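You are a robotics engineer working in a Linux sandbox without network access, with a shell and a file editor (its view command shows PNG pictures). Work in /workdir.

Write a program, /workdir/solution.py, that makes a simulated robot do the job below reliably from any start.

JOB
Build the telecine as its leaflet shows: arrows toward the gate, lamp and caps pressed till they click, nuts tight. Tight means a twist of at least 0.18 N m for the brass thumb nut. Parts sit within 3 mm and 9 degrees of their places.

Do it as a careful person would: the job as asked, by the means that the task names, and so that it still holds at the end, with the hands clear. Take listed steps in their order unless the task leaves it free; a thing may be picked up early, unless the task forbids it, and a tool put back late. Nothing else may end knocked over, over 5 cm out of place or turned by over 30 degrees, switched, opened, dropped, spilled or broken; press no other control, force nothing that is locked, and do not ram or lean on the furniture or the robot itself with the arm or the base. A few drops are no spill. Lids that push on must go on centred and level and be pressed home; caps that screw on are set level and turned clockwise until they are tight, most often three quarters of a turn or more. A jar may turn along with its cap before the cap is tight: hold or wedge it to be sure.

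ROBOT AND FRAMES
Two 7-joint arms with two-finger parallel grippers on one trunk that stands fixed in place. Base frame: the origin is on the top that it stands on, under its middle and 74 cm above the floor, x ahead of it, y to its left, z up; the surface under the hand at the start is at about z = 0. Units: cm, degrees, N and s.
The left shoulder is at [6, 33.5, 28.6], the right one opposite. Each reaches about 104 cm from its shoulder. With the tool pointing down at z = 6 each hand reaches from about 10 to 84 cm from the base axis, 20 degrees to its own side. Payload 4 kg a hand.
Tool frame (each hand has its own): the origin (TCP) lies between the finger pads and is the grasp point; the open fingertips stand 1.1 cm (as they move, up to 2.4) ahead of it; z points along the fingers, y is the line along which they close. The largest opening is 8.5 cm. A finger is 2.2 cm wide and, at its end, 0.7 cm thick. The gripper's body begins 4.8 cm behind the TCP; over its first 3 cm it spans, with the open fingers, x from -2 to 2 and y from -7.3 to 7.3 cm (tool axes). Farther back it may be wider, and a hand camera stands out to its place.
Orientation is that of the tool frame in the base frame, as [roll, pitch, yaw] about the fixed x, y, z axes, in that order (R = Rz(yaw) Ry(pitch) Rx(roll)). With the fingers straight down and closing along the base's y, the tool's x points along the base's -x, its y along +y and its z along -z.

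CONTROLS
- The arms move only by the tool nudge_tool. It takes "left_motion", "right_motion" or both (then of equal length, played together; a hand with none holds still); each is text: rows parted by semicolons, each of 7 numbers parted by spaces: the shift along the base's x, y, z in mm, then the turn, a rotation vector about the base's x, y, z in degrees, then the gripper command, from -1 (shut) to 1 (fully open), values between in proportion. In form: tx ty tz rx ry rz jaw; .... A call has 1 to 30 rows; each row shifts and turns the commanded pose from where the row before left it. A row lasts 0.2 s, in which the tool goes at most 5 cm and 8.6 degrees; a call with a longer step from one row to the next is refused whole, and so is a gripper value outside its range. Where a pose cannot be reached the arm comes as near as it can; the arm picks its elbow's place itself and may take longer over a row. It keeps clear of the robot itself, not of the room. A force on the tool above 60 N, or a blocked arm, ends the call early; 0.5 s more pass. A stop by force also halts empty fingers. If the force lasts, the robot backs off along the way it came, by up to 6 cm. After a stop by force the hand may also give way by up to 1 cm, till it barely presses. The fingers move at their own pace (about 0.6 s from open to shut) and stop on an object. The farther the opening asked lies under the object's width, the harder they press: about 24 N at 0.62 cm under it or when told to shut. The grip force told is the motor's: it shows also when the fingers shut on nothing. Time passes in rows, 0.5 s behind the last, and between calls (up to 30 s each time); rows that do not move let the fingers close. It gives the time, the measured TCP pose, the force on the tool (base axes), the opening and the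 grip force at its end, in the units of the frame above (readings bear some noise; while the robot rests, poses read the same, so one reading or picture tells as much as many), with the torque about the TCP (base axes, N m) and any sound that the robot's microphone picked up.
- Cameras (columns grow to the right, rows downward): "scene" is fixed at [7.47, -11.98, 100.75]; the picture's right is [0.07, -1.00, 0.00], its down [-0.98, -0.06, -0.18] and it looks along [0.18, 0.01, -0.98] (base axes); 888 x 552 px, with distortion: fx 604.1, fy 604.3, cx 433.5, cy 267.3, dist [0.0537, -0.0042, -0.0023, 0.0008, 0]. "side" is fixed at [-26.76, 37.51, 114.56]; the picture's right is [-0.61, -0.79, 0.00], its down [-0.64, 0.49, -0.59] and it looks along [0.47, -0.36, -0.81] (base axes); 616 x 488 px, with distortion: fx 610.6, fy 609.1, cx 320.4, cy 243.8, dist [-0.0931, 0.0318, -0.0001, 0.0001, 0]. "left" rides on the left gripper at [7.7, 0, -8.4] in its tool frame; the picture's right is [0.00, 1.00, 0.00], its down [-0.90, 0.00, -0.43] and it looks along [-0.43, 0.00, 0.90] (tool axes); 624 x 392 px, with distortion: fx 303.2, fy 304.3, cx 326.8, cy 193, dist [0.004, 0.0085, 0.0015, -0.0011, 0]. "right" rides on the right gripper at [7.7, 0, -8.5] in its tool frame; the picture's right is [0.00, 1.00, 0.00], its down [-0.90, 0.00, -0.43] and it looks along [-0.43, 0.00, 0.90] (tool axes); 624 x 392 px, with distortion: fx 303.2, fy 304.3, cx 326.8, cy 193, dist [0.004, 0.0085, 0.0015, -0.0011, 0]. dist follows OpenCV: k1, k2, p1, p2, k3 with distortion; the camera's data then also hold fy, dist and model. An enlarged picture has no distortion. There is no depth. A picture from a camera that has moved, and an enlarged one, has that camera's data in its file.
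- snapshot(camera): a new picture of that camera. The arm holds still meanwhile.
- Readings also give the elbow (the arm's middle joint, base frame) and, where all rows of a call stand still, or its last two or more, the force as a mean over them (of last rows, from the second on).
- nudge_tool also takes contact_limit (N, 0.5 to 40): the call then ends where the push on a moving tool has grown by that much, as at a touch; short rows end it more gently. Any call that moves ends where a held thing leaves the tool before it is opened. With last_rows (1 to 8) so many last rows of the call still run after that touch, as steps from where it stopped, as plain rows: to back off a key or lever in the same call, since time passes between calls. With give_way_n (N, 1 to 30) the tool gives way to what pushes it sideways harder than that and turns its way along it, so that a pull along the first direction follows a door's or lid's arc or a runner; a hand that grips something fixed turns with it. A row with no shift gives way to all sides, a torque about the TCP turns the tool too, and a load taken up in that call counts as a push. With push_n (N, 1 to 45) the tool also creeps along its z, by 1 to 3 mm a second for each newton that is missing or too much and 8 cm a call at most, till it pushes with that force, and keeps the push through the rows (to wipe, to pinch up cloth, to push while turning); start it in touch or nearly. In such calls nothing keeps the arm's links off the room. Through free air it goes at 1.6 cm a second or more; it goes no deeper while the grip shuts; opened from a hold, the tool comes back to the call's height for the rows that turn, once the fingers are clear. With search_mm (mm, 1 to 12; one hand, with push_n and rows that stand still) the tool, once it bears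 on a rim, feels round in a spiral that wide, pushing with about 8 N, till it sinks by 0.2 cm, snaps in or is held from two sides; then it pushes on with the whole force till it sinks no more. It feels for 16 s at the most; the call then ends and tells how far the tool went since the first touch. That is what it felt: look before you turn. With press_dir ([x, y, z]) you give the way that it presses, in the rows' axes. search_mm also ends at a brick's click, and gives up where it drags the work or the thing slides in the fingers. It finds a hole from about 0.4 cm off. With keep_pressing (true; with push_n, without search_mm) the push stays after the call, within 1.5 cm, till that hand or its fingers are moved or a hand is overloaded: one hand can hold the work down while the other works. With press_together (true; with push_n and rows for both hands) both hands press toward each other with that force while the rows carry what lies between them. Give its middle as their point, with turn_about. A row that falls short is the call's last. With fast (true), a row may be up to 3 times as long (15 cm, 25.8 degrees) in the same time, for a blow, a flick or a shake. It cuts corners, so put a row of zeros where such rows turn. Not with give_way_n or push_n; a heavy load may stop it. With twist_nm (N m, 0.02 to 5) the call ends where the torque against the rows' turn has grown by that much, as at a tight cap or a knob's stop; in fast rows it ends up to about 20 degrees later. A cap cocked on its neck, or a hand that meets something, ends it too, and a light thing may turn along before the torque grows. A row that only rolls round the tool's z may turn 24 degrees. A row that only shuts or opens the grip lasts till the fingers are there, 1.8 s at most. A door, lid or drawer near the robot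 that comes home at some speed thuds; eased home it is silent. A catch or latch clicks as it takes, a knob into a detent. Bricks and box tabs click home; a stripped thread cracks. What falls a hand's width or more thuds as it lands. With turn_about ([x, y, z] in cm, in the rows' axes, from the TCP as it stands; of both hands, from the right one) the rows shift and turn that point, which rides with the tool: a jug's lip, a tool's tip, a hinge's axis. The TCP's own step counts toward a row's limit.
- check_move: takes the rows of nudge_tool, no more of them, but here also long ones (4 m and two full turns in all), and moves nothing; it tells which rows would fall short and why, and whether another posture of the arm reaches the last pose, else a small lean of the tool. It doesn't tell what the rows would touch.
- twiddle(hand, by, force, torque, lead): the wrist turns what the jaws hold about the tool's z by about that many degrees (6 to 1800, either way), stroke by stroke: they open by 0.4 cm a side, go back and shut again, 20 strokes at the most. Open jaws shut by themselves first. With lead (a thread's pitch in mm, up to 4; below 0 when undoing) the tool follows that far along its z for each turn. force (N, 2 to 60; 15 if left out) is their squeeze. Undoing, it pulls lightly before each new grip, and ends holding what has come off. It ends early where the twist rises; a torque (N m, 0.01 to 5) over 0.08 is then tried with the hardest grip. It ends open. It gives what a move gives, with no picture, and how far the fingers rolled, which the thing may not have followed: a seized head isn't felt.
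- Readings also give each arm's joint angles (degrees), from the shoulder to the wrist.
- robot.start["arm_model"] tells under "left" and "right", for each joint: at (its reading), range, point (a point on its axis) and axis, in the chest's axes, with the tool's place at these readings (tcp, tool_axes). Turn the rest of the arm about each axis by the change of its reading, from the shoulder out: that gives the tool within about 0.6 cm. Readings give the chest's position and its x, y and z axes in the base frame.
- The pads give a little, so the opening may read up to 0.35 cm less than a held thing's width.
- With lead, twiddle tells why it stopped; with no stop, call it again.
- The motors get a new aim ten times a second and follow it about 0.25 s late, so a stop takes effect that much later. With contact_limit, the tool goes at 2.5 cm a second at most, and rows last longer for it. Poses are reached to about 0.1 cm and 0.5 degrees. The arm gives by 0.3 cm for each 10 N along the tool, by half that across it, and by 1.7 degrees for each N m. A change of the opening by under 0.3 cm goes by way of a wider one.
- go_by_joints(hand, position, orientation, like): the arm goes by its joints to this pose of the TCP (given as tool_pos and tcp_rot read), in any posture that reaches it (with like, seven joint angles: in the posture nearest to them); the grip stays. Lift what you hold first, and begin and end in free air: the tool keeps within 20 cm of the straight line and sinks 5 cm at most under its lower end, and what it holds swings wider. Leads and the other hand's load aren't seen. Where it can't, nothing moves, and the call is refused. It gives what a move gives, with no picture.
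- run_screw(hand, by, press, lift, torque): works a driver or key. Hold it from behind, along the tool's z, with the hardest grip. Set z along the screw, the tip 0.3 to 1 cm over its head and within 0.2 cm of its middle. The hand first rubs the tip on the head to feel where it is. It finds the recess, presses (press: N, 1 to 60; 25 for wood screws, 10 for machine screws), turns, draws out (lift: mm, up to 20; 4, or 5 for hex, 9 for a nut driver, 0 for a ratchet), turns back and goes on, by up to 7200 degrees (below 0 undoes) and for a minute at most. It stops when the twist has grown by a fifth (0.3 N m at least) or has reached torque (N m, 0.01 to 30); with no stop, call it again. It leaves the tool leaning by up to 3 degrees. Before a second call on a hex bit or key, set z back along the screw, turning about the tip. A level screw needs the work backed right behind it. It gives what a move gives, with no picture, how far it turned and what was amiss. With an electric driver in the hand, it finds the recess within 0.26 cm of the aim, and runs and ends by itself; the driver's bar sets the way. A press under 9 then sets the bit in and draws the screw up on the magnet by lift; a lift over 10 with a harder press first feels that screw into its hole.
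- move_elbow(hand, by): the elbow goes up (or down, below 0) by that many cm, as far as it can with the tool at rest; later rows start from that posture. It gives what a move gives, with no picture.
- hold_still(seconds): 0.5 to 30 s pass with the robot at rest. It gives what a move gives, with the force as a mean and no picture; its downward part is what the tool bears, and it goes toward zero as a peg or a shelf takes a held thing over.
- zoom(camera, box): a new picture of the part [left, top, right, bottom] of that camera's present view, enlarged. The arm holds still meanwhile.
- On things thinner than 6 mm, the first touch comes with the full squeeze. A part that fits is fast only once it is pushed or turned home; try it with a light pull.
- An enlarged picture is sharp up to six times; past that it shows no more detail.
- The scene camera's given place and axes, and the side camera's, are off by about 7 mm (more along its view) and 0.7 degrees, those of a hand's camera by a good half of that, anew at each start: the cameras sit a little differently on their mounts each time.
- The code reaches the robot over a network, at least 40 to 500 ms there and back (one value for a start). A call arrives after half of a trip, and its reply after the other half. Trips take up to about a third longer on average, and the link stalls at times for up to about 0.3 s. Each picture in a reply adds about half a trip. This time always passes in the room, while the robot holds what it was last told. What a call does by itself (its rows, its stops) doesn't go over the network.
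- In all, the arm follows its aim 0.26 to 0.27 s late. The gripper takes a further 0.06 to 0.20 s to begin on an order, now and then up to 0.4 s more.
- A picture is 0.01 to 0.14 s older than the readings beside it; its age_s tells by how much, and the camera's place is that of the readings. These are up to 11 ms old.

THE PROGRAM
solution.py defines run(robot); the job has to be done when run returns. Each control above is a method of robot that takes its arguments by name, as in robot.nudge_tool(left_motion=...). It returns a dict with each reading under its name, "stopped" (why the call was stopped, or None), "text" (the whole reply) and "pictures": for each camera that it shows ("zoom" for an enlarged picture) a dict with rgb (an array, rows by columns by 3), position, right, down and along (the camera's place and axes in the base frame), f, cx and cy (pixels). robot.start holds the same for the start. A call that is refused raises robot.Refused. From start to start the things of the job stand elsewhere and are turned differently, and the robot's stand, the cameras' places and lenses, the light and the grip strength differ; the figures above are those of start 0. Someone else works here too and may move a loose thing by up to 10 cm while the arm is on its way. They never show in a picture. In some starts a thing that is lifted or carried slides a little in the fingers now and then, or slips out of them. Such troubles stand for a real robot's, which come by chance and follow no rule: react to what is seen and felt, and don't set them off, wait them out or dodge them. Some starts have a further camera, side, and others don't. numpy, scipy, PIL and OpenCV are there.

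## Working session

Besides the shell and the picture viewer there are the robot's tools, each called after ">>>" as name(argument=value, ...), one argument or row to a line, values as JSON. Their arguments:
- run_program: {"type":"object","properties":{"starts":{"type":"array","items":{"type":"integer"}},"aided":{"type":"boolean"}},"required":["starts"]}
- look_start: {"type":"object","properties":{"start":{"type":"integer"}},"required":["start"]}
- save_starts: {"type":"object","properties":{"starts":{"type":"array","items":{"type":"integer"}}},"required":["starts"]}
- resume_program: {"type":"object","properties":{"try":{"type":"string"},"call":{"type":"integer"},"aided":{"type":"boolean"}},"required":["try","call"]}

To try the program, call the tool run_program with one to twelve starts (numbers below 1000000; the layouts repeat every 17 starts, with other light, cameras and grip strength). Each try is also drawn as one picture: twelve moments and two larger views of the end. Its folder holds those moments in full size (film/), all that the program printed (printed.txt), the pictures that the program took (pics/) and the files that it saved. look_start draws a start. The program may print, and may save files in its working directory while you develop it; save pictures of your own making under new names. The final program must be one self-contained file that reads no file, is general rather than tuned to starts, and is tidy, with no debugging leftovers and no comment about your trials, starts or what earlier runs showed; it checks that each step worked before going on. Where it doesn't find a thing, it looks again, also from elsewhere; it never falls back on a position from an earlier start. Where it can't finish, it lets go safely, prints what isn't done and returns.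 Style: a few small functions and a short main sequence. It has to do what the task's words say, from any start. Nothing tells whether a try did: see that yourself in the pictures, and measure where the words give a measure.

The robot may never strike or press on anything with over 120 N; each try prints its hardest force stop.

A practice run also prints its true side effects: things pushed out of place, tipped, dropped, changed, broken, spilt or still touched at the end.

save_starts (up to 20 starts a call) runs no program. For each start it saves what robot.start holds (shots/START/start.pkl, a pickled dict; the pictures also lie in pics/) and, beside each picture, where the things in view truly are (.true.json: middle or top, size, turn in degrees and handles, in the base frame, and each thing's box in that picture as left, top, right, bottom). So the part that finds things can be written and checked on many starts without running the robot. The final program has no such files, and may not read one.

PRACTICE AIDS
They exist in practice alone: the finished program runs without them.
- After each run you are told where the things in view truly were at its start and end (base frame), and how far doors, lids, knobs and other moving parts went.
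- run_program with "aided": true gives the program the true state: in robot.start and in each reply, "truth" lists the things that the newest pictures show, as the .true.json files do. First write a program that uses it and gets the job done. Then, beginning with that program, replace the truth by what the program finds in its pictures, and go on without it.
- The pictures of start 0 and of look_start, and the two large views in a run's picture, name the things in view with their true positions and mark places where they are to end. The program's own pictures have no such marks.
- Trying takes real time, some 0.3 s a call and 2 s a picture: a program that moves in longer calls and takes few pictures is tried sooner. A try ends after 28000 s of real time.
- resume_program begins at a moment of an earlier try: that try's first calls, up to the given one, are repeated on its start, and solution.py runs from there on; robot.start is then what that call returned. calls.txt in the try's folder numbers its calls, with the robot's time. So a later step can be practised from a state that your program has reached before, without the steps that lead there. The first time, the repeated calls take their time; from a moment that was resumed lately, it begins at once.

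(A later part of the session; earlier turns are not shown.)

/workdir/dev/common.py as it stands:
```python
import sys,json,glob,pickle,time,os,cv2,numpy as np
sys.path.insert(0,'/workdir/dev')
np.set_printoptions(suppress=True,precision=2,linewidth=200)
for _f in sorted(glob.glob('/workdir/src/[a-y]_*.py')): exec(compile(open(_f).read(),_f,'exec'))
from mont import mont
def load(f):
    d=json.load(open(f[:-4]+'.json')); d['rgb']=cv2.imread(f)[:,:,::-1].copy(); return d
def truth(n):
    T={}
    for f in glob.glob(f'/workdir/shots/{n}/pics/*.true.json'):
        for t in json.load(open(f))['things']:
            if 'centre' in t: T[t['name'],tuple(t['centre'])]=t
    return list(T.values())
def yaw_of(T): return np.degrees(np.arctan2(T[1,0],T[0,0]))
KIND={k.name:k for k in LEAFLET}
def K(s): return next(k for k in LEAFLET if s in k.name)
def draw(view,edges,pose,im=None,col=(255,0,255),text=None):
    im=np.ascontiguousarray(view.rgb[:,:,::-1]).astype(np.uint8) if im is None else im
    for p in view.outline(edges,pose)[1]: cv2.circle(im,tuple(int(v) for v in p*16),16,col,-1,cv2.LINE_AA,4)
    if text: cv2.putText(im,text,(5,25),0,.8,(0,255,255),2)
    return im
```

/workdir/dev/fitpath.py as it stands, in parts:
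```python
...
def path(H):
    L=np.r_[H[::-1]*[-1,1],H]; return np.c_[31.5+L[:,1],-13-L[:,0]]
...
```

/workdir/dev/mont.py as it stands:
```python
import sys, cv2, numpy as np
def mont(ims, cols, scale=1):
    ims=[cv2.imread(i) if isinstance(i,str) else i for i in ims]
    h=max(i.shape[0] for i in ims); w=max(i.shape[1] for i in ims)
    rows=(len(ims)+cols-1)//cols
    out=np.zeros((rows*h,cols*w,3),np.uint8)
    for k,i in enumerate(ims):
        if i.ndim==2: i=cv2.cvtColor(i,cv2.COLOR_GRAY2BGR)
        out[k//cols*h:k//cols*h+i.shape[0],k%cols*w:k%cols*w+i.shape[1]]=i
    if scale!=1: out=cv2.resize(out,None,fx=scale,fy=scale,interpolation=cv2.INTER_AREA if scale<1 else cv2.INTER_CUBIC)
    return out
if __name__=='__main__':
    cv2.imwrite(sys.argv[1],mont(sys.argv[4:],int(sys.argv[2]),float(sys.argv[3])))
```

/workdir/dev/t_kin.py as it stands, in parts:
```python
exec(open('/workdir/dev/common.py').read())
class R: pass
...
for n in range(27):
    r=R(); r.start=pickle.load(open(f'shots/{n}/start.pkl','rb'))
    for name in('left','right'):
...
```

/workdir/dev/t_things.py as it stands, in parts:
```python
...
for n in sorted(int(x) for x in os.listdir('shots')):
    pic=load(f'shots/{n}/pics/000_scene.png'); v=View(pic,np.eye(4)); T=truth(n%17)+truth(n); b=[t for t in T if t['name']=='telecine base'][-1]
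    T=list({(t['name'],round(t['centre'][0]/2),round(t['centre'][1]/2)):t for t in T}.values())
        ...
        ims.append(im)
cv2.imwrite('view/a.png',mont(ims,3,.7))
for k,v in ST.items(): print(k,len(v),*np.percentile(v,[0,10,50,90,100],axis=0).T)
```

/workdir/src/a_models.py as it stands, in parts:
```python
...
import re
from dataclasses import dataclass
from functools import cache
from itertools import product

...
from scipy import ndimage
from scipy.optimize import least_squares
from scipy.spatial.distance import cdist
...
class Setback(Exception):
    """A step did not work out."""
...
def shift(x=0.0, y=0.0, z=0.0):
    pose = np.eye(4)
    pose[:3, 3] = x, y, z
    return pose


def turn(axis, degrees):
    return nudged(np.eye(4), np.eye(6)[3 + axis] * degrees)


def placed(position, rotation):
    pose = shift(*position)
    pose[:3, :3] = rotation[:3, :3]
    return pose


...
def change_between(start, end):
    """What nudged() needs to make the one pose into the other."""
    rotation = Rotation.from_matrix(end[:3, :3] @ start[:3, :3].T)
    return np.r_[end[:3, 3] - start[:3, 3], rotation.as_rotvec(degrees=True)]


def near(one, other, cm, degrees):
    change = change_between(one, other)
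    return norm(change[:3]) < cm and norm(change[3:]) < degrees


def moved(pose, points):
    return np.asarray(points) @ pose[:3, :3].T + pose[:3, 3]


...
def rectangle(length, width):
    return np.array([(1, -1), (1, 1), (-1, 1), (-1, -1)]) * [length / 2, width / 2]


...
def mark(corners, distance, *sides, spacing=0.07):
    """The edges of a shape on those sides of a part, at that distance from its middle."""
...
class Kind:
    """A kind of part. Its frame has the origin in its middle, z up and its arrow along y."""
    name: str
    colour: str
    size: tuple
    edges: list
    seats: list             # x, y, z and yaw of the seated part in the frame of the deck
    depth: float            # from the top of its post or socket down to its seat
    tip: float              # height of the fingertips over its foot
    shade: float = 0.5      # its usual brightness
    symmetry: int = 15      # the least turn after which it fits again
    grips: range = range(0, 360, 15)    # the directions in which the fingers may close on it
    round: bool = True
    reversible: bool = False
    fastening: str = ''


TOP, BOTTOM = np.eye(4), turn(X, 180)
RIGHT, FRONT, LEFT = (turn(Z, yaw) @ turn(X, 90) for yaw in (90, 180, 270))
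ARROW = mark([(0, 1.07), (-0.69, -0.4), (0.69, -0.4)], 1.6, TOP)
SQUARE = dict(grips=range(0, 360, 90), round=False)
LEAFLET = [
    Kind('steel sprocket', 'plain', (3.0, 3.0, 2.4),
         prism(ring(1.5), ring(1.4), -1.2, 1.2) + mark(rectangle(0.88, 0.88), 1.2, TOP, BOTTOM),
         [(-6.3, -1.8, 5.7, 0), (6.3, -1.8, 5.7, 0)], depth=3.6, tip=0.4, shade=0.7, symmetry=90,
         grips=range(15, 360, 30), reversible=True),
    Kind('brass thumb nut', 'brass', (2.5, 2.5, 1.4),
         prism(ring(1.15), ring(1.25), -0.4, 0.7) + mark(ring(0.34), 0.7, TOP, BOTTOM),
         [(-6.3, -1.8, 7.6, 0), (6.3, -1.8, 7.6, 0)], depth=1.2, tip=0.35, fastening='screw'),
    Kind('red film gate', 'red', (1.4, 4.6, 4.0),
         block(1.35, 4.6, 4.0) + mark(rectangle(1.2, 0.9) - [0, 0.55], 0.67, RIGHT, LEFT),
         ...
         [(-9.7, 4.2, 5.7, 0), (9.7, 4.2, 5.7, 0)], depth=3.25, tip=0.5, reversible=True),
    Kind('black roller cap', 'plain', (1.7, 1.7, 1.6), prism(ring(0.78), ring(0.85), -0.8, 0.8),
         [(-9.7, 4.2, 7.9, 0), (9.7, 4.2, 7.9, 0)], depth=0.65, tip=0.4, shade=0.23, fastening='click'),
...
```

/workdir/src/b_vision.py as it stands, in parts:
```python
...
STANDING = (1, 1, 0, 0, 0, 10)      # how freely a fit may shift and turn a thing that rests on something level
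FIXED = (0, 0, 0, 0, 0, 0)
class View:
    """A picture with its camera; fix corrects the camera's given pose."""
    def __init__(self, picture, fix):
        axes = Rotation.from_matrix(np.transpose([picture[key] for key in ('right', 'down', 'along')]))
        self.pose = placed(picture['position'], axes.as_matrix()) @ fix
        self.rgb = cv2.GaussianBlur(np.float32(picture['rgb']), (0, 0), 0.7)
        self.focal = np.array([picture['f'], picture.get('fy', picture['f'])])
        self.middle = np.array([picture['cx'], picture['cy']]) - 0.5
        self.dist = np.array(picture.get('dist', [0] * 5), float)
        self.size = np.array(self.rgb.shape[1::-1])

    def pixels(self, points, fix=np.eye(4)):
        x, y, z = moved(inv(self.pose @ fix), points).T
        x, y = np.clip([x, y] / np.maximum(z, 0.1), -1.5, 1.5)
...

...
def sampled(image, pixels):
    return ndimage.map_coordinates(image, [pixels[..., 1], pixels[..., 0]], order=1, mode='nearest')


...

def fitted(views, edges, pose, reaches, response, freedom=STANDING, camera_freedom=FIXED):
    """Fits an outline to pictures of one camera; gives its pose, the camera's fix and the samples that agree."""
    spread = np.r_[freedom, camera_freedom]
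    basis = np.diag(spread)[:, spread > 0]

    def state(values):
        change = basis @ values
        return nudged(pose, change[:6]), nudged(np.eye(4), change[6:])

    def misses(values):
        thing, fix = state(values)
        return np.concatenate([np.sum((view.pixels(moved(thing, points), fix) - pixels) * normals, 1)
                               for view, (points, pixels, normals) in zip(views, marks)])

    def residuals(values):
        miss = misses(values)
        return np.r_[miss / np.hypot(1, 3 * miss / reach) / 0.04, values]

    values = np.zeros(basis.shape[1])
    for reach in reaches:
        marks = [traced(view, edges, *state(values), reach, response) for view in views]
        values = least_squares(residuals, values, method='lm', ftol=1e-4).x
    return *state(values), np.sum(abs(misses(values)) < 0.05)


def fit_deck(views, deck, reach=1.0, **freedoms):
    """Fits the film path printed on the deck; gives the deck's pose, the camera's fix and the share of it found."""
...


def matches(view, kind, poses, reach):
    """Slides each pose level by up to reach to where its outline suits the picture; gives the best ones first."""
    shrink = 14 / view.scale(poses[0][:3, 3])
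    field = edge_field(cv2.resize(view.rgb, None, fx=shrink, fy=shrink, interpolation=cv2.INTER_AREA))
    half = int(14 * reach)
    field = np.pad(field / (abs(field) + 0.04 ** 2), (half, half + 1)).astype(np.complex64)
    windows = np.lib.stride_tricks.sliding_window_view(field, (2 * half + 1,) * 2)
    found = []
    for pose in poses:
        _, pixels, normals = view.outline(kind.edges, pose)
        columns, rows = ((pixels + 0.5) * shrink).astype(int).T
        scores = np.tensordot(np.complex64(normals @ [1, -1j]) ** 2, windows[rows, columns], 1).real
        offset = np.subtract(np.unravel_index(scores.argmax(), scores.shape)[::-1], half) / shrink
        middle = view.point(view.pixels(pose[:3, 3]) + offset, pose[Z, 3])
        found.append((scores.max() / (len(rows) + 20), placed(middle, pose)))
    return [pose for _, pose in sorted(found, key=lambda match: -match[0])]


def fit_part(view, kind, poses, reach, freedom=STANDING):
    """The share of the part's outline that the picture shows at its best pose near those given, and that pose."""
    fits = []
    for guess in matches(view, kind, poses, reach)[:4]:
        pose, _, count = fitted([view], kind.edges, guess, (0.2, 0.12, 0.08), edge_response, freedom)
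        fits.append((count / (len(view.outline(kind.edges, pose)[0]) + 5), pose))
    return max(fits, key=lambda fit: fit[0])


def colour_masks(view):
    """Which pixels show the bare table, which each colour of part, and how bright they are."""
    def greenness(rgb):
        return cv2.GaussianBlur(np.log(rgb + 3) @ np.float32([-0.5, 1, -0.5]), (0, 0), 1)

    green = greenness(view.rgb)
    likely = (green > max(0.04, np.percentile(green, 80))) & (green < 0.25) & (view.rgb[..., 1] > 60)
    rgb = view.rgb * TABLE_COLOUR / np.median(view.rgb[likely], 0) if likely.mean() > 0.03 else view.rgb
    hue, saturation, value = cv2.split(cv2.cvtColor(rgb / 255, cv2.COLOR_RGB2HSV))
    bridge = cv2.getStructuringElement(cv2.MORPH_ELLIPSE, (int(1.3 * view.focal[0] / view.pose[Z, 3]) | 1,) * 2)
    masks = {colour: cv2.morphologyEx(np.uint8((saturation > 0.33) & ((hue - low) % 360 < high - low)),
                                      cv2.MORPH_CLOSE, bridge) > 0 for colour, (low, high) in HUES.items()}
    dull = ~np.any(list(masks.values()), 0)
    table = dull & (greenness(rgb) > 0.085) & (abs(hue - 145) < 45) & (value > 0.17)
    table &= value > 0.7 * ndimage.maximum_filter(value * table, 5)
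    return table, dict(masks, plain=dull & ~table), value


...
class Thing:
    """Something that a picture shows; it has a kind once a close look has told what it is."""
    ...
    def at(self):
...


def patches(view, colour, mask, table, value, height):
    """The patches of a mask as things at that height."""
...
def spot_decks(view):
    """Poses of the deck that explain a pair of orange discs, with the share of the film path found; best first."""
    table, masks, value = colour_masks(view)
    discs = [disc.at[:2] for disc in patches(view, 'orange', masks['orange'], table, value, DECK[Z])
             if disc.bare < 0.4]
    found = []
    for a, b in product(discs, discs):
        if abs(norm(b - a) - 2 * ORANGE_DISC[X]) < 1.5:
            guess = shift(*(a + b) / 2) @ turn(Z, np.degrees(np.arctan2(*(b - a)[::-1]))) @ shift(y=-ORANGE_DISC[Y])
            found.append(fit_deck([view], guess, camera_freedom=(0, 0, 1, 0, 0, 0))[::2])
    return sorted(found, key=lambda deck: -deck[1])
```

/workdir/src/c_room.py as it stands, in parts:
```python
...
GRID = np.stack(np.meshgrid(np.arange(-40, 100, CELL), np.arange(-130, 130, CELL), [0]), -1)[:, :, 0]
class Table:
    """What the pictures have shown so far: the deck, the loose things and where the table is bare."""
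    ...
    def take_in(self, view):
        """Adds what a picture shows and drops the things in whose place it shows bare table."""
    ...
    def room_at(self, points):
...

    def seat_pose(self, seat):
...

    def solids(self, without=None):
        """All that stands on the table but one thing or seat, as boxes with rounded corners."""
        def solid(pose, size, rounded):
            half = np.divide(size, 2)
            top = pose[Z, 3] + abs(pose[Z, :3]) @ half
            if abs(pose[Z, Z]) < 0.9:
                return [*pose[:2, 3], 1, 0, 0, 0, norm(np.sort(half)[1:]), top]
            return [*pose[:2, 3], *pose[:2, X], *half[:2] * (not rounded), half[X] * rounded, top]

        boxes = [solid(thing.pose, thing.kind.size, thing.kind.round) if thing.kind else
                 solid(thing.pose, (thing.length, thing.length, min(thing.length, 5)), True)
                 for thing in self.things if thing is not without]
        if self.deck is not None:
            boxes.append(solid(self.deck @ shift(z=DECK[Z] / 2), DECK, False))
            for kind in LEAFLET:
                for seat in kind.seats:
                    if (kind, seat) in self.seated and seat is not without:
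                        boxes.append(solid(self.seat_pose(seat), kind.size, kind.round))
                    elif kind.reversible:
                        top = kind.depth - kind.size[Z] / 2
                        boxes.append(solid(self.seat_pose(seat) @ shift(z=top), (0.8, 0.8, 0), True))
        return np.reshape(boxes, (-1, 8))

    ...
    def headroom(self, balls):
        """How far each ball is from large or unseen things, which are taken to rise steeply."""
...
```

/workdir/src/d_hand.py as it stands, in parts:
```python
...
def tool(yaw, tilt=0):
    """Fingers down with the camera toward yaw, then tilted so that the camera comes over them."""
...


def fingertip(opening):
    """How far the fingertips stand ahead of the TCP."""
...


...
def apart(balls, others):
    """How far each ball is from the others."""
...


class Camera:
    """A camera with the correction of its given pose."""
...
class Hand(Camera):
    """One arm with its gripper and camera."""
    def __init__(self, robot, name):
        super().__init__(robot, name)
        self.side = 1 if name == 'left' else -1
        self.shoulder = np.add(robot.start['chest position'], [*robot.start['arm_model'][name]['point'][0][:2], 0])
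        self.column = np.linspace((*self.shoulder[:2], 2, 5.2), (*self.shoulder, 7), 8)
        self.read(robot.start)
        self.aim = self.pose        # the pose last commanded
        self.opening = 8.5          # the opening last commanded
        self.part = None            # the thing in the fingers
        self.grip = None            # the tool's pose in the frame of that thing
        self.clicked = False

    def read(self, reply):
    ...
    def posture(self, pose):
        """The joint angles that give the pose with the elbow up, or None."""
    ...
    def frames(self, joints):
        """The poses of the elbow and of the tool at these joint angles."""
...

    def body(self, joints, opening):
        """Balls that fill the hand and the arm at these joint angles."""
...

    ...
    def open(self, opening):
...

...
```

```bash
cd /workdir && cat > dev/t_deck.py <<'EOF'
exec(open('/workdir/dev/common.py').read())
ims=[]
for n in (7,14):
    v=View(load(f'shots/{n}/pics/000_scene.png'),np.eye(4)); b=[t for t in truth(n) if t['name']=='telecine base'][0]
    D=shift(*b['centre'][:2])@turn(Z,b['yaw'])
    table, masks, value = colour_masks(v)
    print([(moved(inv(D),d.at).round(1),round(d.width,1),round(d.length,1),round(d.bare,2)) for d in patches(v,'o',masks['orange'],table,value,4.2) if norm(d.at-D[:3,3])<20])
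    print([(change_between(D,d),round(s,2)) for d,s in spot_decks(v)[:2]])
    c=v.pixels(D[:3,3]+[0,0,4]).astype(int); im=np.ascontiguousarray(v.rgb[:,:,::-1]).astype(np.uint8); sl=np.s_[c[1]-90:c[1]+90,c[0]-90:c[0]+90]
    ims+= [im[sl],np.uint8(masks['orange'][sl])*255]
cv2.imwrite('view/a.png',mont(ims,4,2))
EOF
python3 dev/t_deck.py
```

```text
[(array([ -1.5, -14.8,   4.2]), np.float64(3.9), np.float64(4.5), np.float64(1.0))]
[(array([-28.82, -77.6 ,   0.  ,   0.  ,   0.  , 177.39]), np.float64(0.02)), (array([-31.42, -85.56,   0.  ,   0.  ,   0.  ,  -5.82]), np.float64(0.02))]
[(array([-9.9,  1.5,  4.2]), np.float64(1.9), np.float64(2.3), np.float64(0.0))]
[(array([ 29.27,   0.59,   0.  ,   0.  ,   0.  , 173.89]), np.float64(0.05)), (array([20.88,  1.93,  0.  ,  0.  ,  0.  ,  1.15]), np.float64(0.04))]
```

View /workdir/view/a.png

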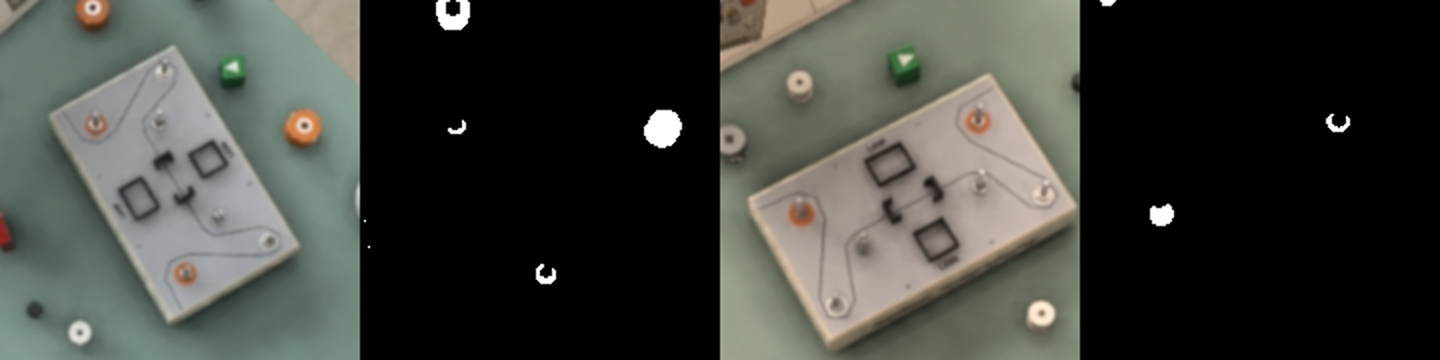

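```bash
cd /workdir && python3 - <<'EOF'
s=open('src/b_vision.py').read()
a=s.index("    table, masks, value = colour_masks(view)\n    discs"); b=s.index("    found = []\n    for a, b in product(discs")
s=s[:a]+"""    table, _, value = colour_masks(view)
    warmth = cv2.GaussianBlur(np.log(view.rgb + 8) @ np.float32([1, 0, -1]), (0, 0), 0.25 * view.rough_scale)
    warm = ndimage.white_tophat(warmth, int(4.5 * view.rough_scale)) > 0.2
    discs = [disc.at[:2] for disc in patches(view, 'orange', warm, table, value, DECK[Z])
             if disc.bare < 0.4 and disc.length < 5.5]
"""+s[b:]
s=s.replace("""        self.size = np.array(self.rgb.shape[1::-1])
""","""        self.size = np.array(self.rgb.shape[1::-1])
        self.rough_scale = self.focal[0] / self.pose[Z, 3]
""").replace("int(1.3 * view.focal[0] / view.pose[Z, 3])","int(1.3 * view.rough_scale)")
open('src/b_vision.py','w').write(s)
EOF
cat > dev/t_deck.py <<'EOF'
exec(open('/workdir/dev/common.py').read())
for n in sorted(int(x) for x in os.listdir('shots')):
    v=View(load(f'shots/{n}/pics/000_scene.png'),np.eye(4)); b=[t for t in truth(n) if t['name']=='telecine base'][0]
    D=shift(*b['centre'][:2])@turn(Z,b['yaw']); t0=time.time(); S=spot_decks(v)
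    print(n,near(D,S[0][0],3,3),'%.2f %.2f'%(S[0][1],S[1][1]),len(S),'%.1fs'%(time.time()-t0),end=' | ')
EOF
python3 dev/t_deck.py
```

```text
0 True 0.90 0.20 30 4.4s | 1 True 0.95 0.21 24 3.3s | 2 True 0.91 0.11 24 3.6s | 3 True 0.86 0.21 20 3.2s | 4 True 0.70 0.06 18 2.7s | 5 True 0.97 0.22 36 6.7s | 6 True 0.94 0.21 54 7.6s | 7 False 0.14 0.12 28 3.8s | 8 True 0.89 0.23 36 5.3s | 9 True 0.97 0.22 62 9.0s | 10 True 0.50 0.20 16 2.3s | 11 True 0.96 0.23 36 5.2s | 12 True 0.52 0.22 22 3.2s | 13 True 0.93 0.22 34 4.6s | 14 True 0.51 0.21 20 3.0s | 15 True 0.96 0.23 34 5.3s | 16 True 0.95 0.13 28 4.3s | 17 True 0.94 0.23 46 6.7s | 18 True 0.95 0.11 28 4.8s | 19 True 0.90 0.21 20 3.3s | 20 True 0.94 0.24 36 5.4s | 21 True 0.80 0.19 60 8.1s | 22 True 0.66 0.13 18 2.9s | 23 True 0.91 0.18 78 12.5s | 24 True 0.85 0.20 42 6.4s | 25 True 0.92 0.24 78 12.0s | 26 True 0.97 0.21 22 3.8s | 28 True 0.92 0.05 4 0.8s | 29 True 0.95 0.21 76 10.6s | 30 True 0.91 0.20 64 7.5s | 31 True 0.87 0.20 46 5.9s | 32 True 0.83 0.08 14 1.6s | 33 True 0.87 0.20 22 2.5s | 34 True 0.90 0.21 24 2.7s | 35 True 0.67 0.06 16 1.8s | 36 True 0.92 0.21 34 4.6s | 37 True 0.87 0.21 28 4.0s | 
```

```bash
cd /workdir && python3 - <<'EOF'
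s=open('src/b_vision.py').read()
a=s.index("    found = []\n    for a, b in product(discs")
s=s[:a]+'''
    def bare(deck, grown):
        corners = rectangle(DECK[X] + grown, DECK[Y] + grown)
        rim = np.array(mark(corners, DECK[Z] / 2, TOP, spacing=1))[:, :3]
        return sampled(table, view.pixels(moved(deck, rim))).mean()

    decks = [shift(*(a + b) / 2) @ turn(Z, np.degrees(np.arctan2(*(b - a)[::-1]))) @ shift(y=-ORANGE_DISC[Y])
             for a, b in product(discs, discs) if abs(norm(b - a) - 2 * ORANGE_DISC[X]) < 1.5]
    return sorted(decks, key=lambda deck: bare(deck, -4) - bare(deck, 5))[:3]


'''
s=s.replace("Poses of the deck that explain a pair of orange discs, with the share of the film path found; best first.","The likeliest poses of the deck that would explain a pair of orange discs.")
s=s.replace("order=1, mode='nearest')","order=int(image.dtype != bool))")
open('src/b_vision.py','w').write(s)
EOF
cat > dev/t_deck.py <<'EOF'
exec(open('/workdir/dev/common.py').read())
for n in sorted(int(x) for x in os.listdir('shots')):
    v=View(load(f'shots/{n}/pics/000_scene.png'),np.eye(4)); b=[t for t in truth(n) if t['name']=='telecine base'][0]
    D=shift(*b['centre'][:2])@turn(Z,b['yaw']); t0=time.time(); S=spot_decks(v); d,_,s=fit_deck([v],S[0],camera_freedom=(0,0,1,0,0,0)); c=change_between(S[0],d)
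    print(n,near(D,S[0],3,3),'%.2f %.1f %.1f'%(s,norm(c[:2]),c[5]),end=' | ')
EOF
python3 dev/t_deck.py
```

```text
0 True 0.90 0.1 0.2 | 1 True 0.95 0.1 -0.1 | 2 True 0.91 0.2 -0.0 | 3 True 0.86 0.2 0.1 | 4 True 0.70 0.2 0.3 | 5 True 0.97 0.1 0.3 | 6 True 0.94 0.1 0.0 | 7 True 0.09 0.1 1.2 | 8 True 0.89 0.1 -0.3 | 9 True 0.97 0.1 0.1 | 10 True 0.50 0.1 0.1 | 11 True 0.96 0.2 0.0 | 12 True 0.52 0.2 -0.6 | 13 True 0.93 0.2 -0.2 | 14 True 0.51 0.2 0.4 | 15 True 0.96 0.0 -0.1 | 16 True 0.95 0.2 0.3 | 17 True 0.94 0.1 -0.3 | 18 True 0.95 0.1 0.1 | 19 True 0.90 0.2 0.2 | 20 True 0.94 0.2 0.3 | 21 True 0.80 0.2 0.3 | 22 True 0.66 0.1 -0.2 | 23 True 0.91 0.0 0.0 | 24 True 0.85 0.2 0.4 | 25 True 0.92 0.2 0.0 | 26 True 0.97 0.2 0.1 | 28 True 0.92 0.1 -0.1 | 29 True 0.95 0.0 0.1 | 30 True 0.91 0.2 -0.0 | 31 True 0.87 0.1 -0.3 | 32 True 0.83 0.0 -0.0 | 33 True 0.87 0.0 -0.2 | 34 True 0.90 0.1 -0.3 | 35 True 0.67 0.3 -0.1 | 36 True 0.92 0.2 -0.2 | 37 True 0.87 0.2 -0.1 | 
```

```bash
cd /workdir && python3 - <<'EOF'
s=open('src/b_vision.py').read()
s=s.replace("freedom=STANDING, camera_freedom=FIXED):","freedom=STANDING, axes=np.eye(3), camera_freedom=FIXED):")
s=s.replace("    basis = np.diag(spread)[:, spread > 0]","    basis = (block_diag(axes, axes, np.eye(6)) * spread)[:, spread > 0]")
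s=s.replace("def fit_part(view, kind, poses, reach, freedom=STANDING):","def fit_part(view, kind, poses, reach, **freedoms):").replace("edge_response, freedom)","edge_response, **freedoms)")
open('src/b_vision.py','w').write(s)
s=open('src/a_models.py').read()
s=s.replace("from scipy.optimize","from scipy.linalg import block_diag\nfrom scipy.optimize")
s=s.replace("""    fastening: str = ''
""","""    fastening: str = ''

    def extent(self, direction):
        \"\"\"Its size along a direction of its own frame.\"\"\"
        across = norm(direction[:2]) * self.size[X] if self.round else abs(direction[:2]) @ self.size[:2]
        return across + abs(direction[Z]) * self.size[Z]

    def resting(self, place, rotation, floor=0.0):
        \"\"\"Its pose when it rests at that place, turned that way.\"\"\"
        return placed((*place[:2], floor + self.extent(rotation[Z, :3]) / 2), rotation)

    def fallen(self):
        \"\"\"The ways it can lie other than upright.\"\"\"
        sides = self.grips[:1 if self.round else self.symmetry // 90]
        return [turn(X, 90) @ turn(Z, -side) for side in sides] + [BOTTOM] * (not self.reversible)
""")
open('src/a_models.py','w').write(s)
EOF
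cat > src/e_plan.py <<'EOF'
# ---------------------------------------------------------------- planning

HOVER = 15.0        # height of the TCP between places
PLAY = 1.1          # how much wider than a part the fingers open
YAWS = range(0, 360, 15)
TILTS = (0, 15, -15, 30, 45, 60)


def above(pose):
    return placed((*pose[:2, 3], max(HOVER, pose[Z, 3])), pose)


def tilt_cost(pose):
    return 50 * (1 + pose[Z, Z]) + 4 * abs(pose[Z, X])


def lookout(hand, bearing):
    """A pose high over the table, at a bearing from the shoulder that counts outward."""
    return shift(*hand.shoulder[:2], 45) @ turn(Z, hand.side * bearing) @ shift(x=32) @ tool(90 * hand.side)


def parked(hand):
    return lookout(hand, 25)


def grips(part, tilt):
    """Tool poses in the part's frame that grip it at that tilt, each with the way it is to be set down.

    A part that is not upright is set down with the tool tilted the other way, which turns it by a quarter.
    """
    kind, up = part.kind, part.pose[Z, :3]
    for angle in kind.grips:
        closing = (part.pose @ turn(Z, angle))[:3, X]
        grip = inv(part.pose) @ shift(*part.at) @ tool(np.degrees(np.arctan2(closing[Y], closing[X])) + 90, tilt)
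        rest = TOP if up[Z] > 0.9 else tool(0, tilt - 90) @ inv(grip)
        if abs(closing[Z]) < 0.1 and (rest[Z, Z] > min(up[Z] + 0.5, 0.9) or kind.reversible):
            tip = 0.7 * grip[:3, Z]
            for way_up in (up, rest[Z, :3]):
                lowest = (kind.tip if way_up[Z] > 0.9 else 0.25) - kind.extent(way_up) / 2
                tip += way_up * (lowest + 1.1 * abs(grip[:3, X] @ way_up) - tip @ way_up)
            yield placed(tip, grip) @ shift(z=-fingertip(kind.extent(grip[:3, Y]))), rest


class Planner:
    """Judges poses of one hand among the things on the table, while the other arm is at those joint angles."""

    def __init__(self, table, hand, other, joints, without=None):
        self.table, self.hand, self.solids, self.costs = table, hand, table.solids(without), {}
        self.robot = np.r_[TRUNK, other.column, other.body(joints, 8.5)]

    def gaps(self, joints, opening):
        """The distances of the arm from small things, from the robot itself and from large things."""
        balls = self.hand.body(joints, opening)
        fore = balls[:-5]
        return (np.minimum(self.table.gaps(fore, self.solids), fore[:, Z] - 1.3 * fore[:, 3] + 0.5),
                np.r_[apart(balls, self.robot), apart(fore, self.hand.column)], self.table.headroom(fore))

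    def cost(self, pose, opening):
        """How awkward it is to come down to the pose from above; infinite where that can't be done."""
        key = (opening, *(pose.round(2) + 0).flat)
        if key not in self.costs:
            heights = np.unique(np.linspace(0, above(pose)[Z, 3] - pose[Z, 3], 3))
            postures = [self.hand.posture(shift(z=z) @ pose) for z in heights]
            if (any(joints is None for joints in postures) or np.ptp(postures, axis=0).max() > 70
                    or any(near(above(pose), bad, 2, 20) for bad in self.hand.refused)):
                self.costs[key] = np.inf
            else:
                outside = -self.table.room_at(moved(pose, [(0, 0, -WRIST)]))[0]
                self.costs[key] = max(self.strain(joints, opening) for joints in postures) + np.clip(outside / 2, 0, 6)
        return self.costs[key]

    def strain(self, joints, opening):
        small, robot, large = self.gaps(joints, opening)
        if small.min() < 0.1 or robot.min() < 0.8 or large.min() < -1:
            return np.inf
        return (0.4 * np.exp(-small / 0.6).sum() + 8 / robot.min() + 8 / (large.min() + 1.4)
                + 2 * np.sum((joints / JOINT_LIMITS) ** 8) + abs(joints - self.hand.joints)[-1] / 150)

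    def best(self, poses, opening):
        """The cost of the least awkward pose, with its index."""
        return min((self.cost(pose, opening), index) for index, pose in enumerate(poses))

    def routes(self, goal):
        """Lists of poses by which the arm can swing to the goal without touching anything."""
        hand = self.hand

        def least_gaps(joints):
            return [gaps.min() for gaps in self.gaps(joints, max(hand.width, 3))]

        ends = hand.joints, hand.posture(goal)
        needed = np.min([(2.5, 3, 2.5), *map(least_gaps, ends)], 0) - 0.5
        halfway = placed((hand.pose + goal)[:3, 3] / 2, hand.frames(np.mean(ends, 0))[1])
        rise, sink = (placed((*pose[:2, 3], max(30, pose[Z, 3])), pose) for pose in (hand.pose, goal))
        high = [lookout(hand, bearing) for bearing in (0, -30, 30)]
        for stops in [[], *([shift(z=z) @ halfway] for z in (0, 8, 16)), [rise], [sink], [rise, sink],
                      *([pose] for pose in high), *([rise, pose, sink] for pose in high)]:
            postures = [ends[0], *map(hand.posture, stops), ends[1]]
            if all(joints is not None for joints in postures) and all(
                    np.all(least_gaps(joints) >= needed)
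                    for a, b in zip(postures, postures[1:]) for joints in np.linspace(a, b, 20)):
                yield [*stops, goal]


class Cell:
    """The robot at its table. One hand works at a time while the other is parked."""

    def __init__(self, robot):
        self.robot, self.table, self.scene = robot, Table(), Camera(robot, 'scene')
        self.hands = [Hand(robot, 'left'), Hand(robot, 'right')]
        self.working = None

    def other(self, hand):
        return self.hands[hand is self.hands[0]]

    def planner(self, hand, without=None):
        other = self.other(hand)
        return Planner(self.table, hand, other, other.posture(parked(other)), without)

    def change_cost(self, hand):
        return 2 * (hand is not self.working) + 2 * (not hand.calibrated)

    def swing(self, hand, goal):
        other = self.other(hand)
        for route in islice(Planner(self.table, hand, other, other.joints).routes(goal), 4):
            try:
                for pose in route:
                    hand.swing(pose)
                return
            except self.robot.Refused:
                continue
        hand.refused.append(goal)
        raise Setback(f'the {hand.name} arm found no way')

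    def park(self, hand):
        if not near(hand.pose, parked(hand), 1, 3):
            self.swing(hand, parked(hand))

    def travel(self, hand, goal):
        self.park(self.other(hand))
        self.working = hand
        self.swing(hand, goal)

    def reach(self, hands, poses_at, opening, without=None):
        """The best hand and the best of the poses that poses_at(yaw, tilt) gives."""
        best = (np.inf, None, None)
        for tilt, hand in product(TILTS, hands):
            extra = tilt_cost(tool(0, tilt)) + self.change_cost(hand)
            if extra < best[0]:
                poses = [poses_at(yaw, tilt) for yaw in YAWS]
                cost, index = self.planner(hand, without).best(poses, opening)
                best = min(best, (cost + extra, hand, poses[index]), key=itemgetter(0))
        if best[1] is None:
            raise Setback('no hand reaches the place')
        return best[1:]

    def carry(self, part, hands, goals_for, care, held=None):
        """The cheapest way to take a part to one of goals_for(rest): cost, hand, grip and goal."""
        best = (np.inf, None, None, None)
        planners = {hand: self.planner(hand, part) for hand in hands}
        for tilt, hand in product(TILTS if part.pose[Z, Z] > 0.9 else (45, 60), hands):
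            extra = care * tilt_cost(tool(0, tilt)) + self.change_cost(hand)
            for grip, rest in grips(part, tilt) if extra < best[0] else ():
                opening = part.kind.extent(grip[:3, Y]) + PLAY
                crosswise = 0 if part.kind.round else 3 * abs(grip[Y, Y])
                cost = extra + crosswise + planners[hand].cost(part.pose @ grip, opening)
                if cost < best[0]:
                    goals = goals_for(rest)
                    more, index = planners[hand].best([goal @ grip for goal in goals], opening)
                    best = min(best, (cost + more, hand, grip, goals[index]), key=itemgetter(0))
        return best

    def plan(self, part, seat):
        """Hand and grip for a part, and the pose to set it down in first where it can't go straight to its seat."""
        def to_seat(thing):
            return self.carry(thing, self.hands, lambda _: self.table.seat_poses(part.kind, seat), 1)

        best = (*to_seat(part)[:3], None) if part.pose[Z, Z] > 0.9 else (np.inf,)
        for place in self.table.free_places(self.hands, part) if best[0] > 22 else ():
            first = self.carry(part, self.hands, lambda rest: [part.kind.resting(place, turn(Z, yaw) @ rest)
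                                                               for yaw in YAWS], 0.15)
            if first[0] < np.inf:
                standing = replace(part, pose=first[3] if first[3][Z, Z] > 0.9 else part.kind.resting(place, TOP))
                best = min(best, (0.5 * first[0] + to_seat(standing)[0], *first[1:]), key=itemgetter(0))
        if best[0] == np.inf:
            raise Setback(f'no hand can take the {part.kind.name}')
        return best[1:]


EOF
python3 - <<'EOF'
s=open('/workdir/src/c_room.py').read()
s=s.replace('''    def solids(self''','''    def seat_poses(self, kind, seat):
        """All the poses in which a part of that kind fits the seat."""
        return [self.seat_pose(seat) @ turn(Z, yaw) for yaw in range(0, 360, kind.symmetry)]

    def free_places(self, hands, without=None):
        """A few places with bare table around them, near the deck and handy for an arm."""
        points = GRID[::3, ::3].reshape(-1, 3)
        room = np.minimum(self.room_at(points) - 3, self.gaps(np.c_[points, 0 * points[:, Z]], self.solids(without)))
        reach = abs(cdist(points[:, :2], [hand.shoulder[:2] for hand in hands]) - 45)
        merit = (np.minimum(room, 8) - 0.1 * norm(points - self.deck[:3, 3], axis=1)
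                 - (reach.min(1) - 16).clip(0) - (reach.max(1) - 18).clip(0, 2))
        for _ in range(4):
            place = points[merit.argmax()]
            merit[(norm(points - place, axis=1) < 12) | (room < 4)] = -np.inf
            yield place

    def solids(self''')
open('/workdir/src/c_room.py','w').write(s)
EOF
sed -i 's/^from dataclasses import dataclass/from dataclasses import dataclass, replace/; s/^from itertools import product/from itertools import islice, product\nfrom operator import itemgetter/' src/a_models.py
cat > dev/t_plan.py <<'EOF'
exec(open('/workdir/dev/common.py').read())
class R: pass
def setup(n):
    r=R(); r.start=pickle.load(open(f'shots/{n}/start.pkl','rb')); c=Cell(r); tb=c.table
    ns=[m for m in (n%17,n%17+17,n%17+34) if os.path.exists(f'shots/{m}')]
    T=[]
    for t in sum((truth(m) for m in ns),[]):
        if not any(u['name']==t['name'] and norm(np.subtract(u['centre'],t['centre']))<1 for u in T): T.append(t)
    b=[t for t in T if t['name']=='telecine base'][-1]; tb.deck=shift(*b['centre'][:2])@turn(Z,b['yaw'])
    if n%17==10: T.append(dict(name='black roller cap',centre=[7.2,-43.8,.8],yaw=0))
    for m in ns:
        pic=load(f'shots/{m}/pics/000_scene.png'); v=View(pic,np.eye(4)); d=spot_decks(v)[0]
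        tb.take_in(View(pic,inv(v.pose)@tb.deck@inv(d)@v.pose))
    for t in T:
        if t['name'] in KIND:
            k=KIND[t['name']]; tb.things=[x for x in tb.things if norm(x.at[:2]-t['centre'][:2])>2.5]
            tb.things.append(Thing(k.colour,shift(*t['centre'])@turn(Z,t.get('yaw',0)+{'red':90,'blue':180}.get(k.colour,0)),3,3,kind=k))
            tb.bare|=(norm(GRID[...,:2]-t['centre'][:2],axis=-1)<3.5)
    tb.take_in(View(dict(pic,rgb=pic['rgb']*0),np.eye(4)))
    for h in c.hands: h.joints=h.posture(parked(h)); h.pose=parked(h)
    return c
def tl(T): return round(np.degrees(np.arcsin(T[Z,X])))
if __name__=='__main__':
  for n in map(int,sys.argv[1:]):
    c=setup(n); tb=c.table; out=[]; t0=time.time()
    for k in LEAFLET:
        for seat in k.seats:
            ps=[x for x in tb.things if x.kind is k]
            if not ps: out.append('none'); continue
            p=ps[0]; o=k.name.split()[0][:4]+':'
            for it in range(3):
                try: h,g,goal=c.plan(p,seat)
                except Setback as e: o+='FAIL%s'%p.at[:2]; break
                cost=c.carry(p,c.hands,lambda _:tb.seat_poses(k,seat),1)
                c.working=h; h.calibrated=True; o+='%s%s(%.0f)'%(h.name[0].upper(),tl(p.pose@g) or '',cost[0])
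                for G in (p.pose@g,(cost[3] if goal is None else goal)@g):
                    rt=next(c.planner(h).routes(above(G)),None); o+='!' if rt is None else '+'*(len(rt)-1)
                    h.pose=above(G); h.joints=h.posture(h.pose)
                if goal is None: break
                o+='>%s'%goal[:2,3].round(); p.pose=goal
            tb.things.remove(p); tb.seated.append((k,seat)); out.append(o)
    print(n,'%.0fs'%(time.time()-t0),*out,flush=True)
EOF
python3 dev/t_plan.py 0 1 2 3 4 5 6 7 8 > /tmp/p1 2>&1 & python3 dev/t_plan.py 9 10 11 12 13 14 15 16 > /tmp/p2 2>&1; wait; cat /tmp/p1 /tmp/p2
```

```text
Traceback (most recent call last):
  File "/workdir/dev/t_plan.py", line 32, in <module>
    try: h,g,goal=c.plan(p,seat)
                  ~~~~~~^^^^^^^^
  File "/workdir/src/e_plan.py", line 177, in plan
    best = (*to_seat(part)[:3], None) if part.pose[Z, Z] > 0.9 else (np.inf,)
             ~~~~~~~^^^^^^
  File "/workdir/src/e_plan.py", line 175, in to_seat
    return self.carry(thing, self.hands, lambda _: self.table.seat_poses(part.kind, seat), 1)
           ~~~~~~~~~~^^^^^^^^^^^^^^^^^^^^^^^^^^^^^^^^^^^^^^^^^^^^^^^^^^^^^^^^^^^^^^^^^^^^^^^^
  File "/workdir/src/e_plan.py", line 165, in carry
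    cost = extra + crosswise + planners[hand].cost(part.pose @ grip, opening)
                               ~~~~~~~~~~~~~~~~~~~^^^^^^^^^^^^^^^^^^^^^^^^^^^
  File "/workdir/src/e_plan.py", line 65, in cost
    or any(near(above(pose), bad, 2, 20) for bad in self.hand.refused)):
                                                    ^^^^^^^^^^^^^^^^^
AttributeError: 'Hand' object has no attribute 'refused'
Traceback (most recent call last):
  File "/workdir/dev/t_plan.py", line 32, in <module>
    try: h,g,goal=c.plan(p,seat)
                  ~~~~~~^^^^^^^^
  File "/workdir/src/e_plan.py", line 177, in plan
    best = (*to_seat(part)[:3], None) if part.pose[Z, Z] > 0.9 else (np.inf,)
             ~~~~~~~^^^^^^
  File "/workdir/src/e_plan.py", line 175, in to_seat
    return self.carry(thing, self.hands, lambda _: self.table.seat_poses(part.kind, seat), 1)
           ~~~~~~~~~~^^^^^^^^^^^^^^^^^^^^^^^^^^^^^^^^^^^^^^^^^^^^^^^^^^^^^^^^^^^^^^^^^^^^^^^^
  File "/workdir/src/e_plan.py", line 165, in carry
    cost = extra + crosswise + planners[hand].cost(part.pose @ grip, opening)
                               ~~~~~~~~~~~~~~~~~~~^^^^^^^^^^^^^^^^^^^^^^^^^^^
  File "/workdir/src/e_plan.py", line 65, in cost
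    or any(near(above(pose), bad, 2, 20) for bad in self.hand.refused)):
                                                    ^^^^^^^^^^^^^^^^^
AttributeError: 'Hand' object has no attribute 'refused'
```

```bash
cd /workdir && sed -i 's/^        self.clicked = False/        self.clicked = False\n        self.refused = []           # poses above the work that turned out to be out of reach/' src/d_hand.py && export OMP_NUM_THREADS=1 OPENBLAS_NUM_THREADS=1; python3 dev/t_plan.py 0 1 2 3 4 5 6 7 8 > /tmp/p1 2>&1 & python3 dev/t_plan.py 9 10 11 12 13 14 15 16 > /tmp/p2 2>&1; wait; cat /tmp/p1 /tmp/p2
```

```text
0 9s stee:L(10) stee:L(5) bras:L(4) bras:L(6) red:L(4) gree:L15(8) blue:R(11) oran:R(5) oran:L-15(12) blac:L(5) blac:L-15(9) whit:L(7) whit:L(8)
1 6s stee:L(9) stee:L(6) bras:L(6) bras:L(5) red:L(3) gree:L(4) blue:L(4) oran:L15(8) oran:L(5) blac:L15(12) blac:L(7) whit:R(13) whit:L(8)++
2 6s stee:L(9) stee:L(7) bras:L(6) bras:L(4) red:L(5) gree:R(10) blue:L-15(10) oran:L-15(9) oran:R(8) blac:L-15(10) blac:L(5) whit:L(6) whit:L(6)
3 8s stee:R(10) stee:R(6) bras:L(10) bras:L(5) red:L(7) gree:L30(18) blue:FAIL[  5.9 -43.5] oran:R-15(13) oran:L(7) blac:L15(8) blac:L(6) whit:R(8) whit:R(6)
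4 7s stee:R(10) stee:R-15(14) bras:R(5) bras:R(6)+ red:R(7) gree:L-15(14) blue:L30(15)+ oran:R(7)+ oran:FAIL[  8.6 -48.3] blac:R(7) blac:L-15(12) whit:L-15(12) whit:L(6)
5 23s stee:R-15(13) stee:L-15(14)++ bras:R(7) bras:R(7) red:R(4) gree:R(6) blue:R(4) oran:FAIL[  8.5 -42.6] oran:R-15(9) blac:R(8) blac:L45(30)+>[ 47. -12.]R(8)+ whit:L-15(29)>[36. -6.]R(8) whit:L(8)
6 12s stee:R(9)+ stee:R(7) bras:R(7) bras:R(6) red:R(5) gree:L(14)+ blue:L(5) oran:L-15(10) oran:L-15(12) blac:L(6) blac:L(5) whit:R(8) whit:R(8)
7 14s stee:R-15(14) stee:R(6) bras:R-15(8) bras:R(5) red:R(5) gree:R-15(9) blue:R(8) oran:L-15(12) oran:L(6) blac:L(5) blac:L(7) whit:L(8) whit:L(7)
8 14s stee:R(11)+ stee:R(8) bras:R(7) bras:R(7) red:R(6) gree:R(13) blue:R(5) oran:R(6) oran:L(10) blac:L(5) blac:L(5) whit:R(9) whit:L(8)
9 12s stee:R(10) stee:R(6) bras:R(6) bras:R(6) red:R(5) gree:R(6) blue:R(4) oran:L-15(12) oran:L(4) blac:L(5) blac:L-15(7) whit:R(10) whit:L(9)
10 8s stee:FAIL[ 9.1 -2.3] stee:L(8) bras:L(5) bras:L(5) red:L(6) gree:L15(7) blue:L15(8) oran:L(5) oran:R(12)+ blac:R(7) blac:FAIL[  7.2 -43.8] whit:R(7) whit:R(5)
11 8s stee:R(9)+ stee:R(5) bras:R(4) bras:R-15(7) red:R(3) gree:L-15(13) blue:L(5) oran:L(6) oran:L(6) blac:L(5) blac:L(4) whit:L-15(10) whit:L-15(9)
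12 9s stee:R-15(14) stee:R(6) bras:R-15(9) bras:R(6) red:R(6) gree:R(6) blue:R(6) oran:R-15(9) oran:R(4) blac:R-15(9) blac:R(5) whit:R(10) whit:L30(inf)!>[ 34. -43.]R(8)
13 11s stee:R(9) stee:R(5) bras:R(5) bras:R(5) red:R(5) gree:R(6) blue:R(5) oran:R-15(9) oran:R(5) blac:R(6) blac:R(5) whit:R(5) whit:R(8)
14 10s stee:L(10) stee:R(12) bras:R(5) bras:R(6) red:R(4) gree:R(6) blue:L(7) oran:R(8) oran:L-15(11) blac:L(5) blac:L-15(10) whit:L(7) whit:L(7)
15 14s stee:L(9) stee:L(5) bras:L(5) bras:L-15(11) red:L(7) gree:L-15(9) blue:L15(8) oran:L(7) oran:L(5) blac:R(12) blac:R(6) whit:R(6) whit:R(6)
16 10s stee:L-15(14) stee:L(5) bras:L(5) bras:L(6) red:L(5) gree:L15(7) blue:L(6) oran:L(4) oran:L(4) blac:L(5) blac:L(4) whit:L(6) whit:L-15(9)
```

```bash
cd /workdir && python3 - <<'EOF'
s=open('dev/t_plan.py').read()
s=s.replace("    tb.take_in(View(dict(pic","""    hull=np.zeros(tb.bare.shape,np.uint8); cv2.fillConvexPoly(hull,cv2.convexHull(np.argwhere(ndimage.binary_opening(tb.bare,iterations=3))[:,::-1].astype(np.int32)),1)
    D=cdist(GRID[...,:2].reshape(-1,2),[(6,33),(6,-33),(.5,0)]).reshape(*hull.shape,3)-[5,5,6.5]
    tb.bare|=(hull>0)&(D.min(-1)>0)&(GRID[...,0]<42)&(GRID[...,1]<15)
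    tb.take_in(View(dict(pic""")
open('dev/t_plan.py','w').write(s)
s=open('src/e_plan.py').read()
s=s.replace("+ 4 * abs(pose[Z, X])","+ 20 * abs(pose[Z, X])")
s=s.replace("""                self.costs[key] = max(self.strain(joints, opening) for joints in postures) + np.clip(outside / 2, 0, 6)
""","""                stretch = norm(pose[:2, 3] - self.hand.shoulder[:2]) - 48
                self.costs[key] = (max(self.strain(joints, opening) for joints in postures)
                                   + np.clip(outside / 2, 0, 6) + max(stretch / 4, 0))
""")
open('src/e_plan.py','w').write(s)
EOF
export OMP_NUM_THREADS=1 OPENBLAS_NUM_THREADS=1; python3 dev/t_plan.py 0 1 2 3 4 5 6 7 8 > /tmp/p1 2>&1 & python3 dev/t_plan.py 9 10 11 12 13 14 15 16 > /tmp/p2 2>&1; wait; cat /tmp/p1 /tmp/p2
```

```text
0 10s stee:L(11) stee:L(8) bras:L(4) bras:L(9) red:L(5) gree:R(11) blue:R(6) oran:R(5) oran:L-15(23)>[32. 10.]R(7) blac:L(8) blac:L(16) whit:L(7) whit:L(11)
1 7s stee:L(9) stee:L(7) bras:L(6) bras:L(6) red:L(3) gree:R(9) blue:R(7) oran:R(7) oran:R(4) blac:L-15(22) blac:L(7) whit:R(11) whit:L(11)++
2 8s stee:L(9) stee:L(10) bras:L(6) bras:L(8) red:L(7) gree:R(10) blue:L-15(21) oran:L-15(20) oran:R(8) blac:L(14) blac:L(10) whit:L(7) whit:L(10)
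3 9s stee:R(10) stee:R(6) bras:L(14) bras:L(6) red:R(9) gree:L30(37)>[36.  5.]R(7) blue:FAIL[  5.9 -43.5] oran:R-15(14) oran:L(9) blac:R(9) blac:L(12) whit:R(10) whit:R(6)
4 10s stee:R(10) stee:R-15(18) bras:R(5) bras:R(9)+ red:R(7) gree:L-15(27)>[32.  0.]L(7) blue:R15(19) oran:R(6) oran:FAIL[  8.6 -48.3] blac:R(7) blac:L-15(22) whit:L-15(17) whit:L(12)
5 19s stee:R-15(17) stee:L-15(26)+>[ 24. -12.]R(9) bras:R(5) bras:R(7) red:R(4) gree:R(6) blue:R(4) oran:FAIL[  8.5 -42.6] oran:R-15(13) blac:R(8) blac:L45(55)>[36. -6.]R(8) whit:L-15(50)>[36. -6.]R(8) whit:R-15(14)
6 7s stee:R(13)+ stee:R(7) bras:R(7) bras:R(8) red:R(7) gree:L(15)+ blue:R(7) oran:L-15(20) oran:L-15(22) blac:L(8) blac:L(9) whit:R(8) whit:R(8)
7 9s stee:R-15(18) stee:R(8) bras:L(9) bras:L(7) red:L(4) gree:L(12) blue:R(11) oran:L(16) oran:R(9) blac:R(7) blac:R(7) whit:L(11) whit:R(9)
8 7s stee:R(16)+ stee:R(10) bras:R(7) bras:L(9) red:L(6) gree:R(15) blue:R(5) oran:R(6) oran:L(15) blac:L(5) blac:L(5) whit:L(9) whit:L(6)
9 9s stee:R(10) stee:R(8) bras:R(9) bras:R(6) red:R(6) gree:R(6) blue:R(4) oran:L-15(19) oran:L(4) blac:R(7) blac:R(8) whit:R(11) whit:L(9)
10 8s stee:FAIL[ 9.1 -2.3] stee:L(8) bras:L(7) bras:L(5) red:L(7) gree:R(10) blue:R(6) oran:R-15(12) oran:R(7) blac:R(7) blac:FAIL[  7.2 -43.8] whit:R(7) whit:R(5)
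11 6s stee:L(9) stee:L-15(13) bras:L(6) bras:L(5) red:L(5) gree:L-15(17) blue:L(5) oran:L(7) oran:L(7) blac:L(8) blac:L(9) whit:L(11) whit:R(12)
12 9s stee:R-15(17) stee:R(5) bras:R-15(13) bras:R(5) red:R(6) gree:R(5) blue:R(9) oran:R-15(15) oran:R(8) blac:R-15(15) blac:R(7) whit:R(8) whit:L30(inf)+>[ 34. -43.]R(8)
13 8s stee:R(9) stee:L(9) bras:L(6) bras:L(5) red:R(7) gree:R(5) blue:R(5) oran:R(10) oran:R(7) blac:R(6) blac:R(5) whit:R(10) whit:R(10)
14 8s stee:L(10) stee:R(13) bras:R(7) bras:R(10) red:R(5) gree:R(6) blue:L(12) oran:R(7) oran:L-15(21) blac:L(9) blac:L-15(17) whit:L(7) whit:L(9)
15 7s stee:L(10) stee:L(5) bras:L(5) bras:L(14) red:L(7) gree:L(14) blue:R(11) oran:L(11) oran:L(5) blac:R(10) blac:R(6) whit:R(7) whit:R(7)
16 6s stee:L(16) stee:L(5) bras:L(5) bras:L(6) red:L(8) gree:R(9)+ blue:L(9) oran:R(7) oran:L(8) blac:R(9) blac:R(5) whit:R(8) whit:R(8)
```

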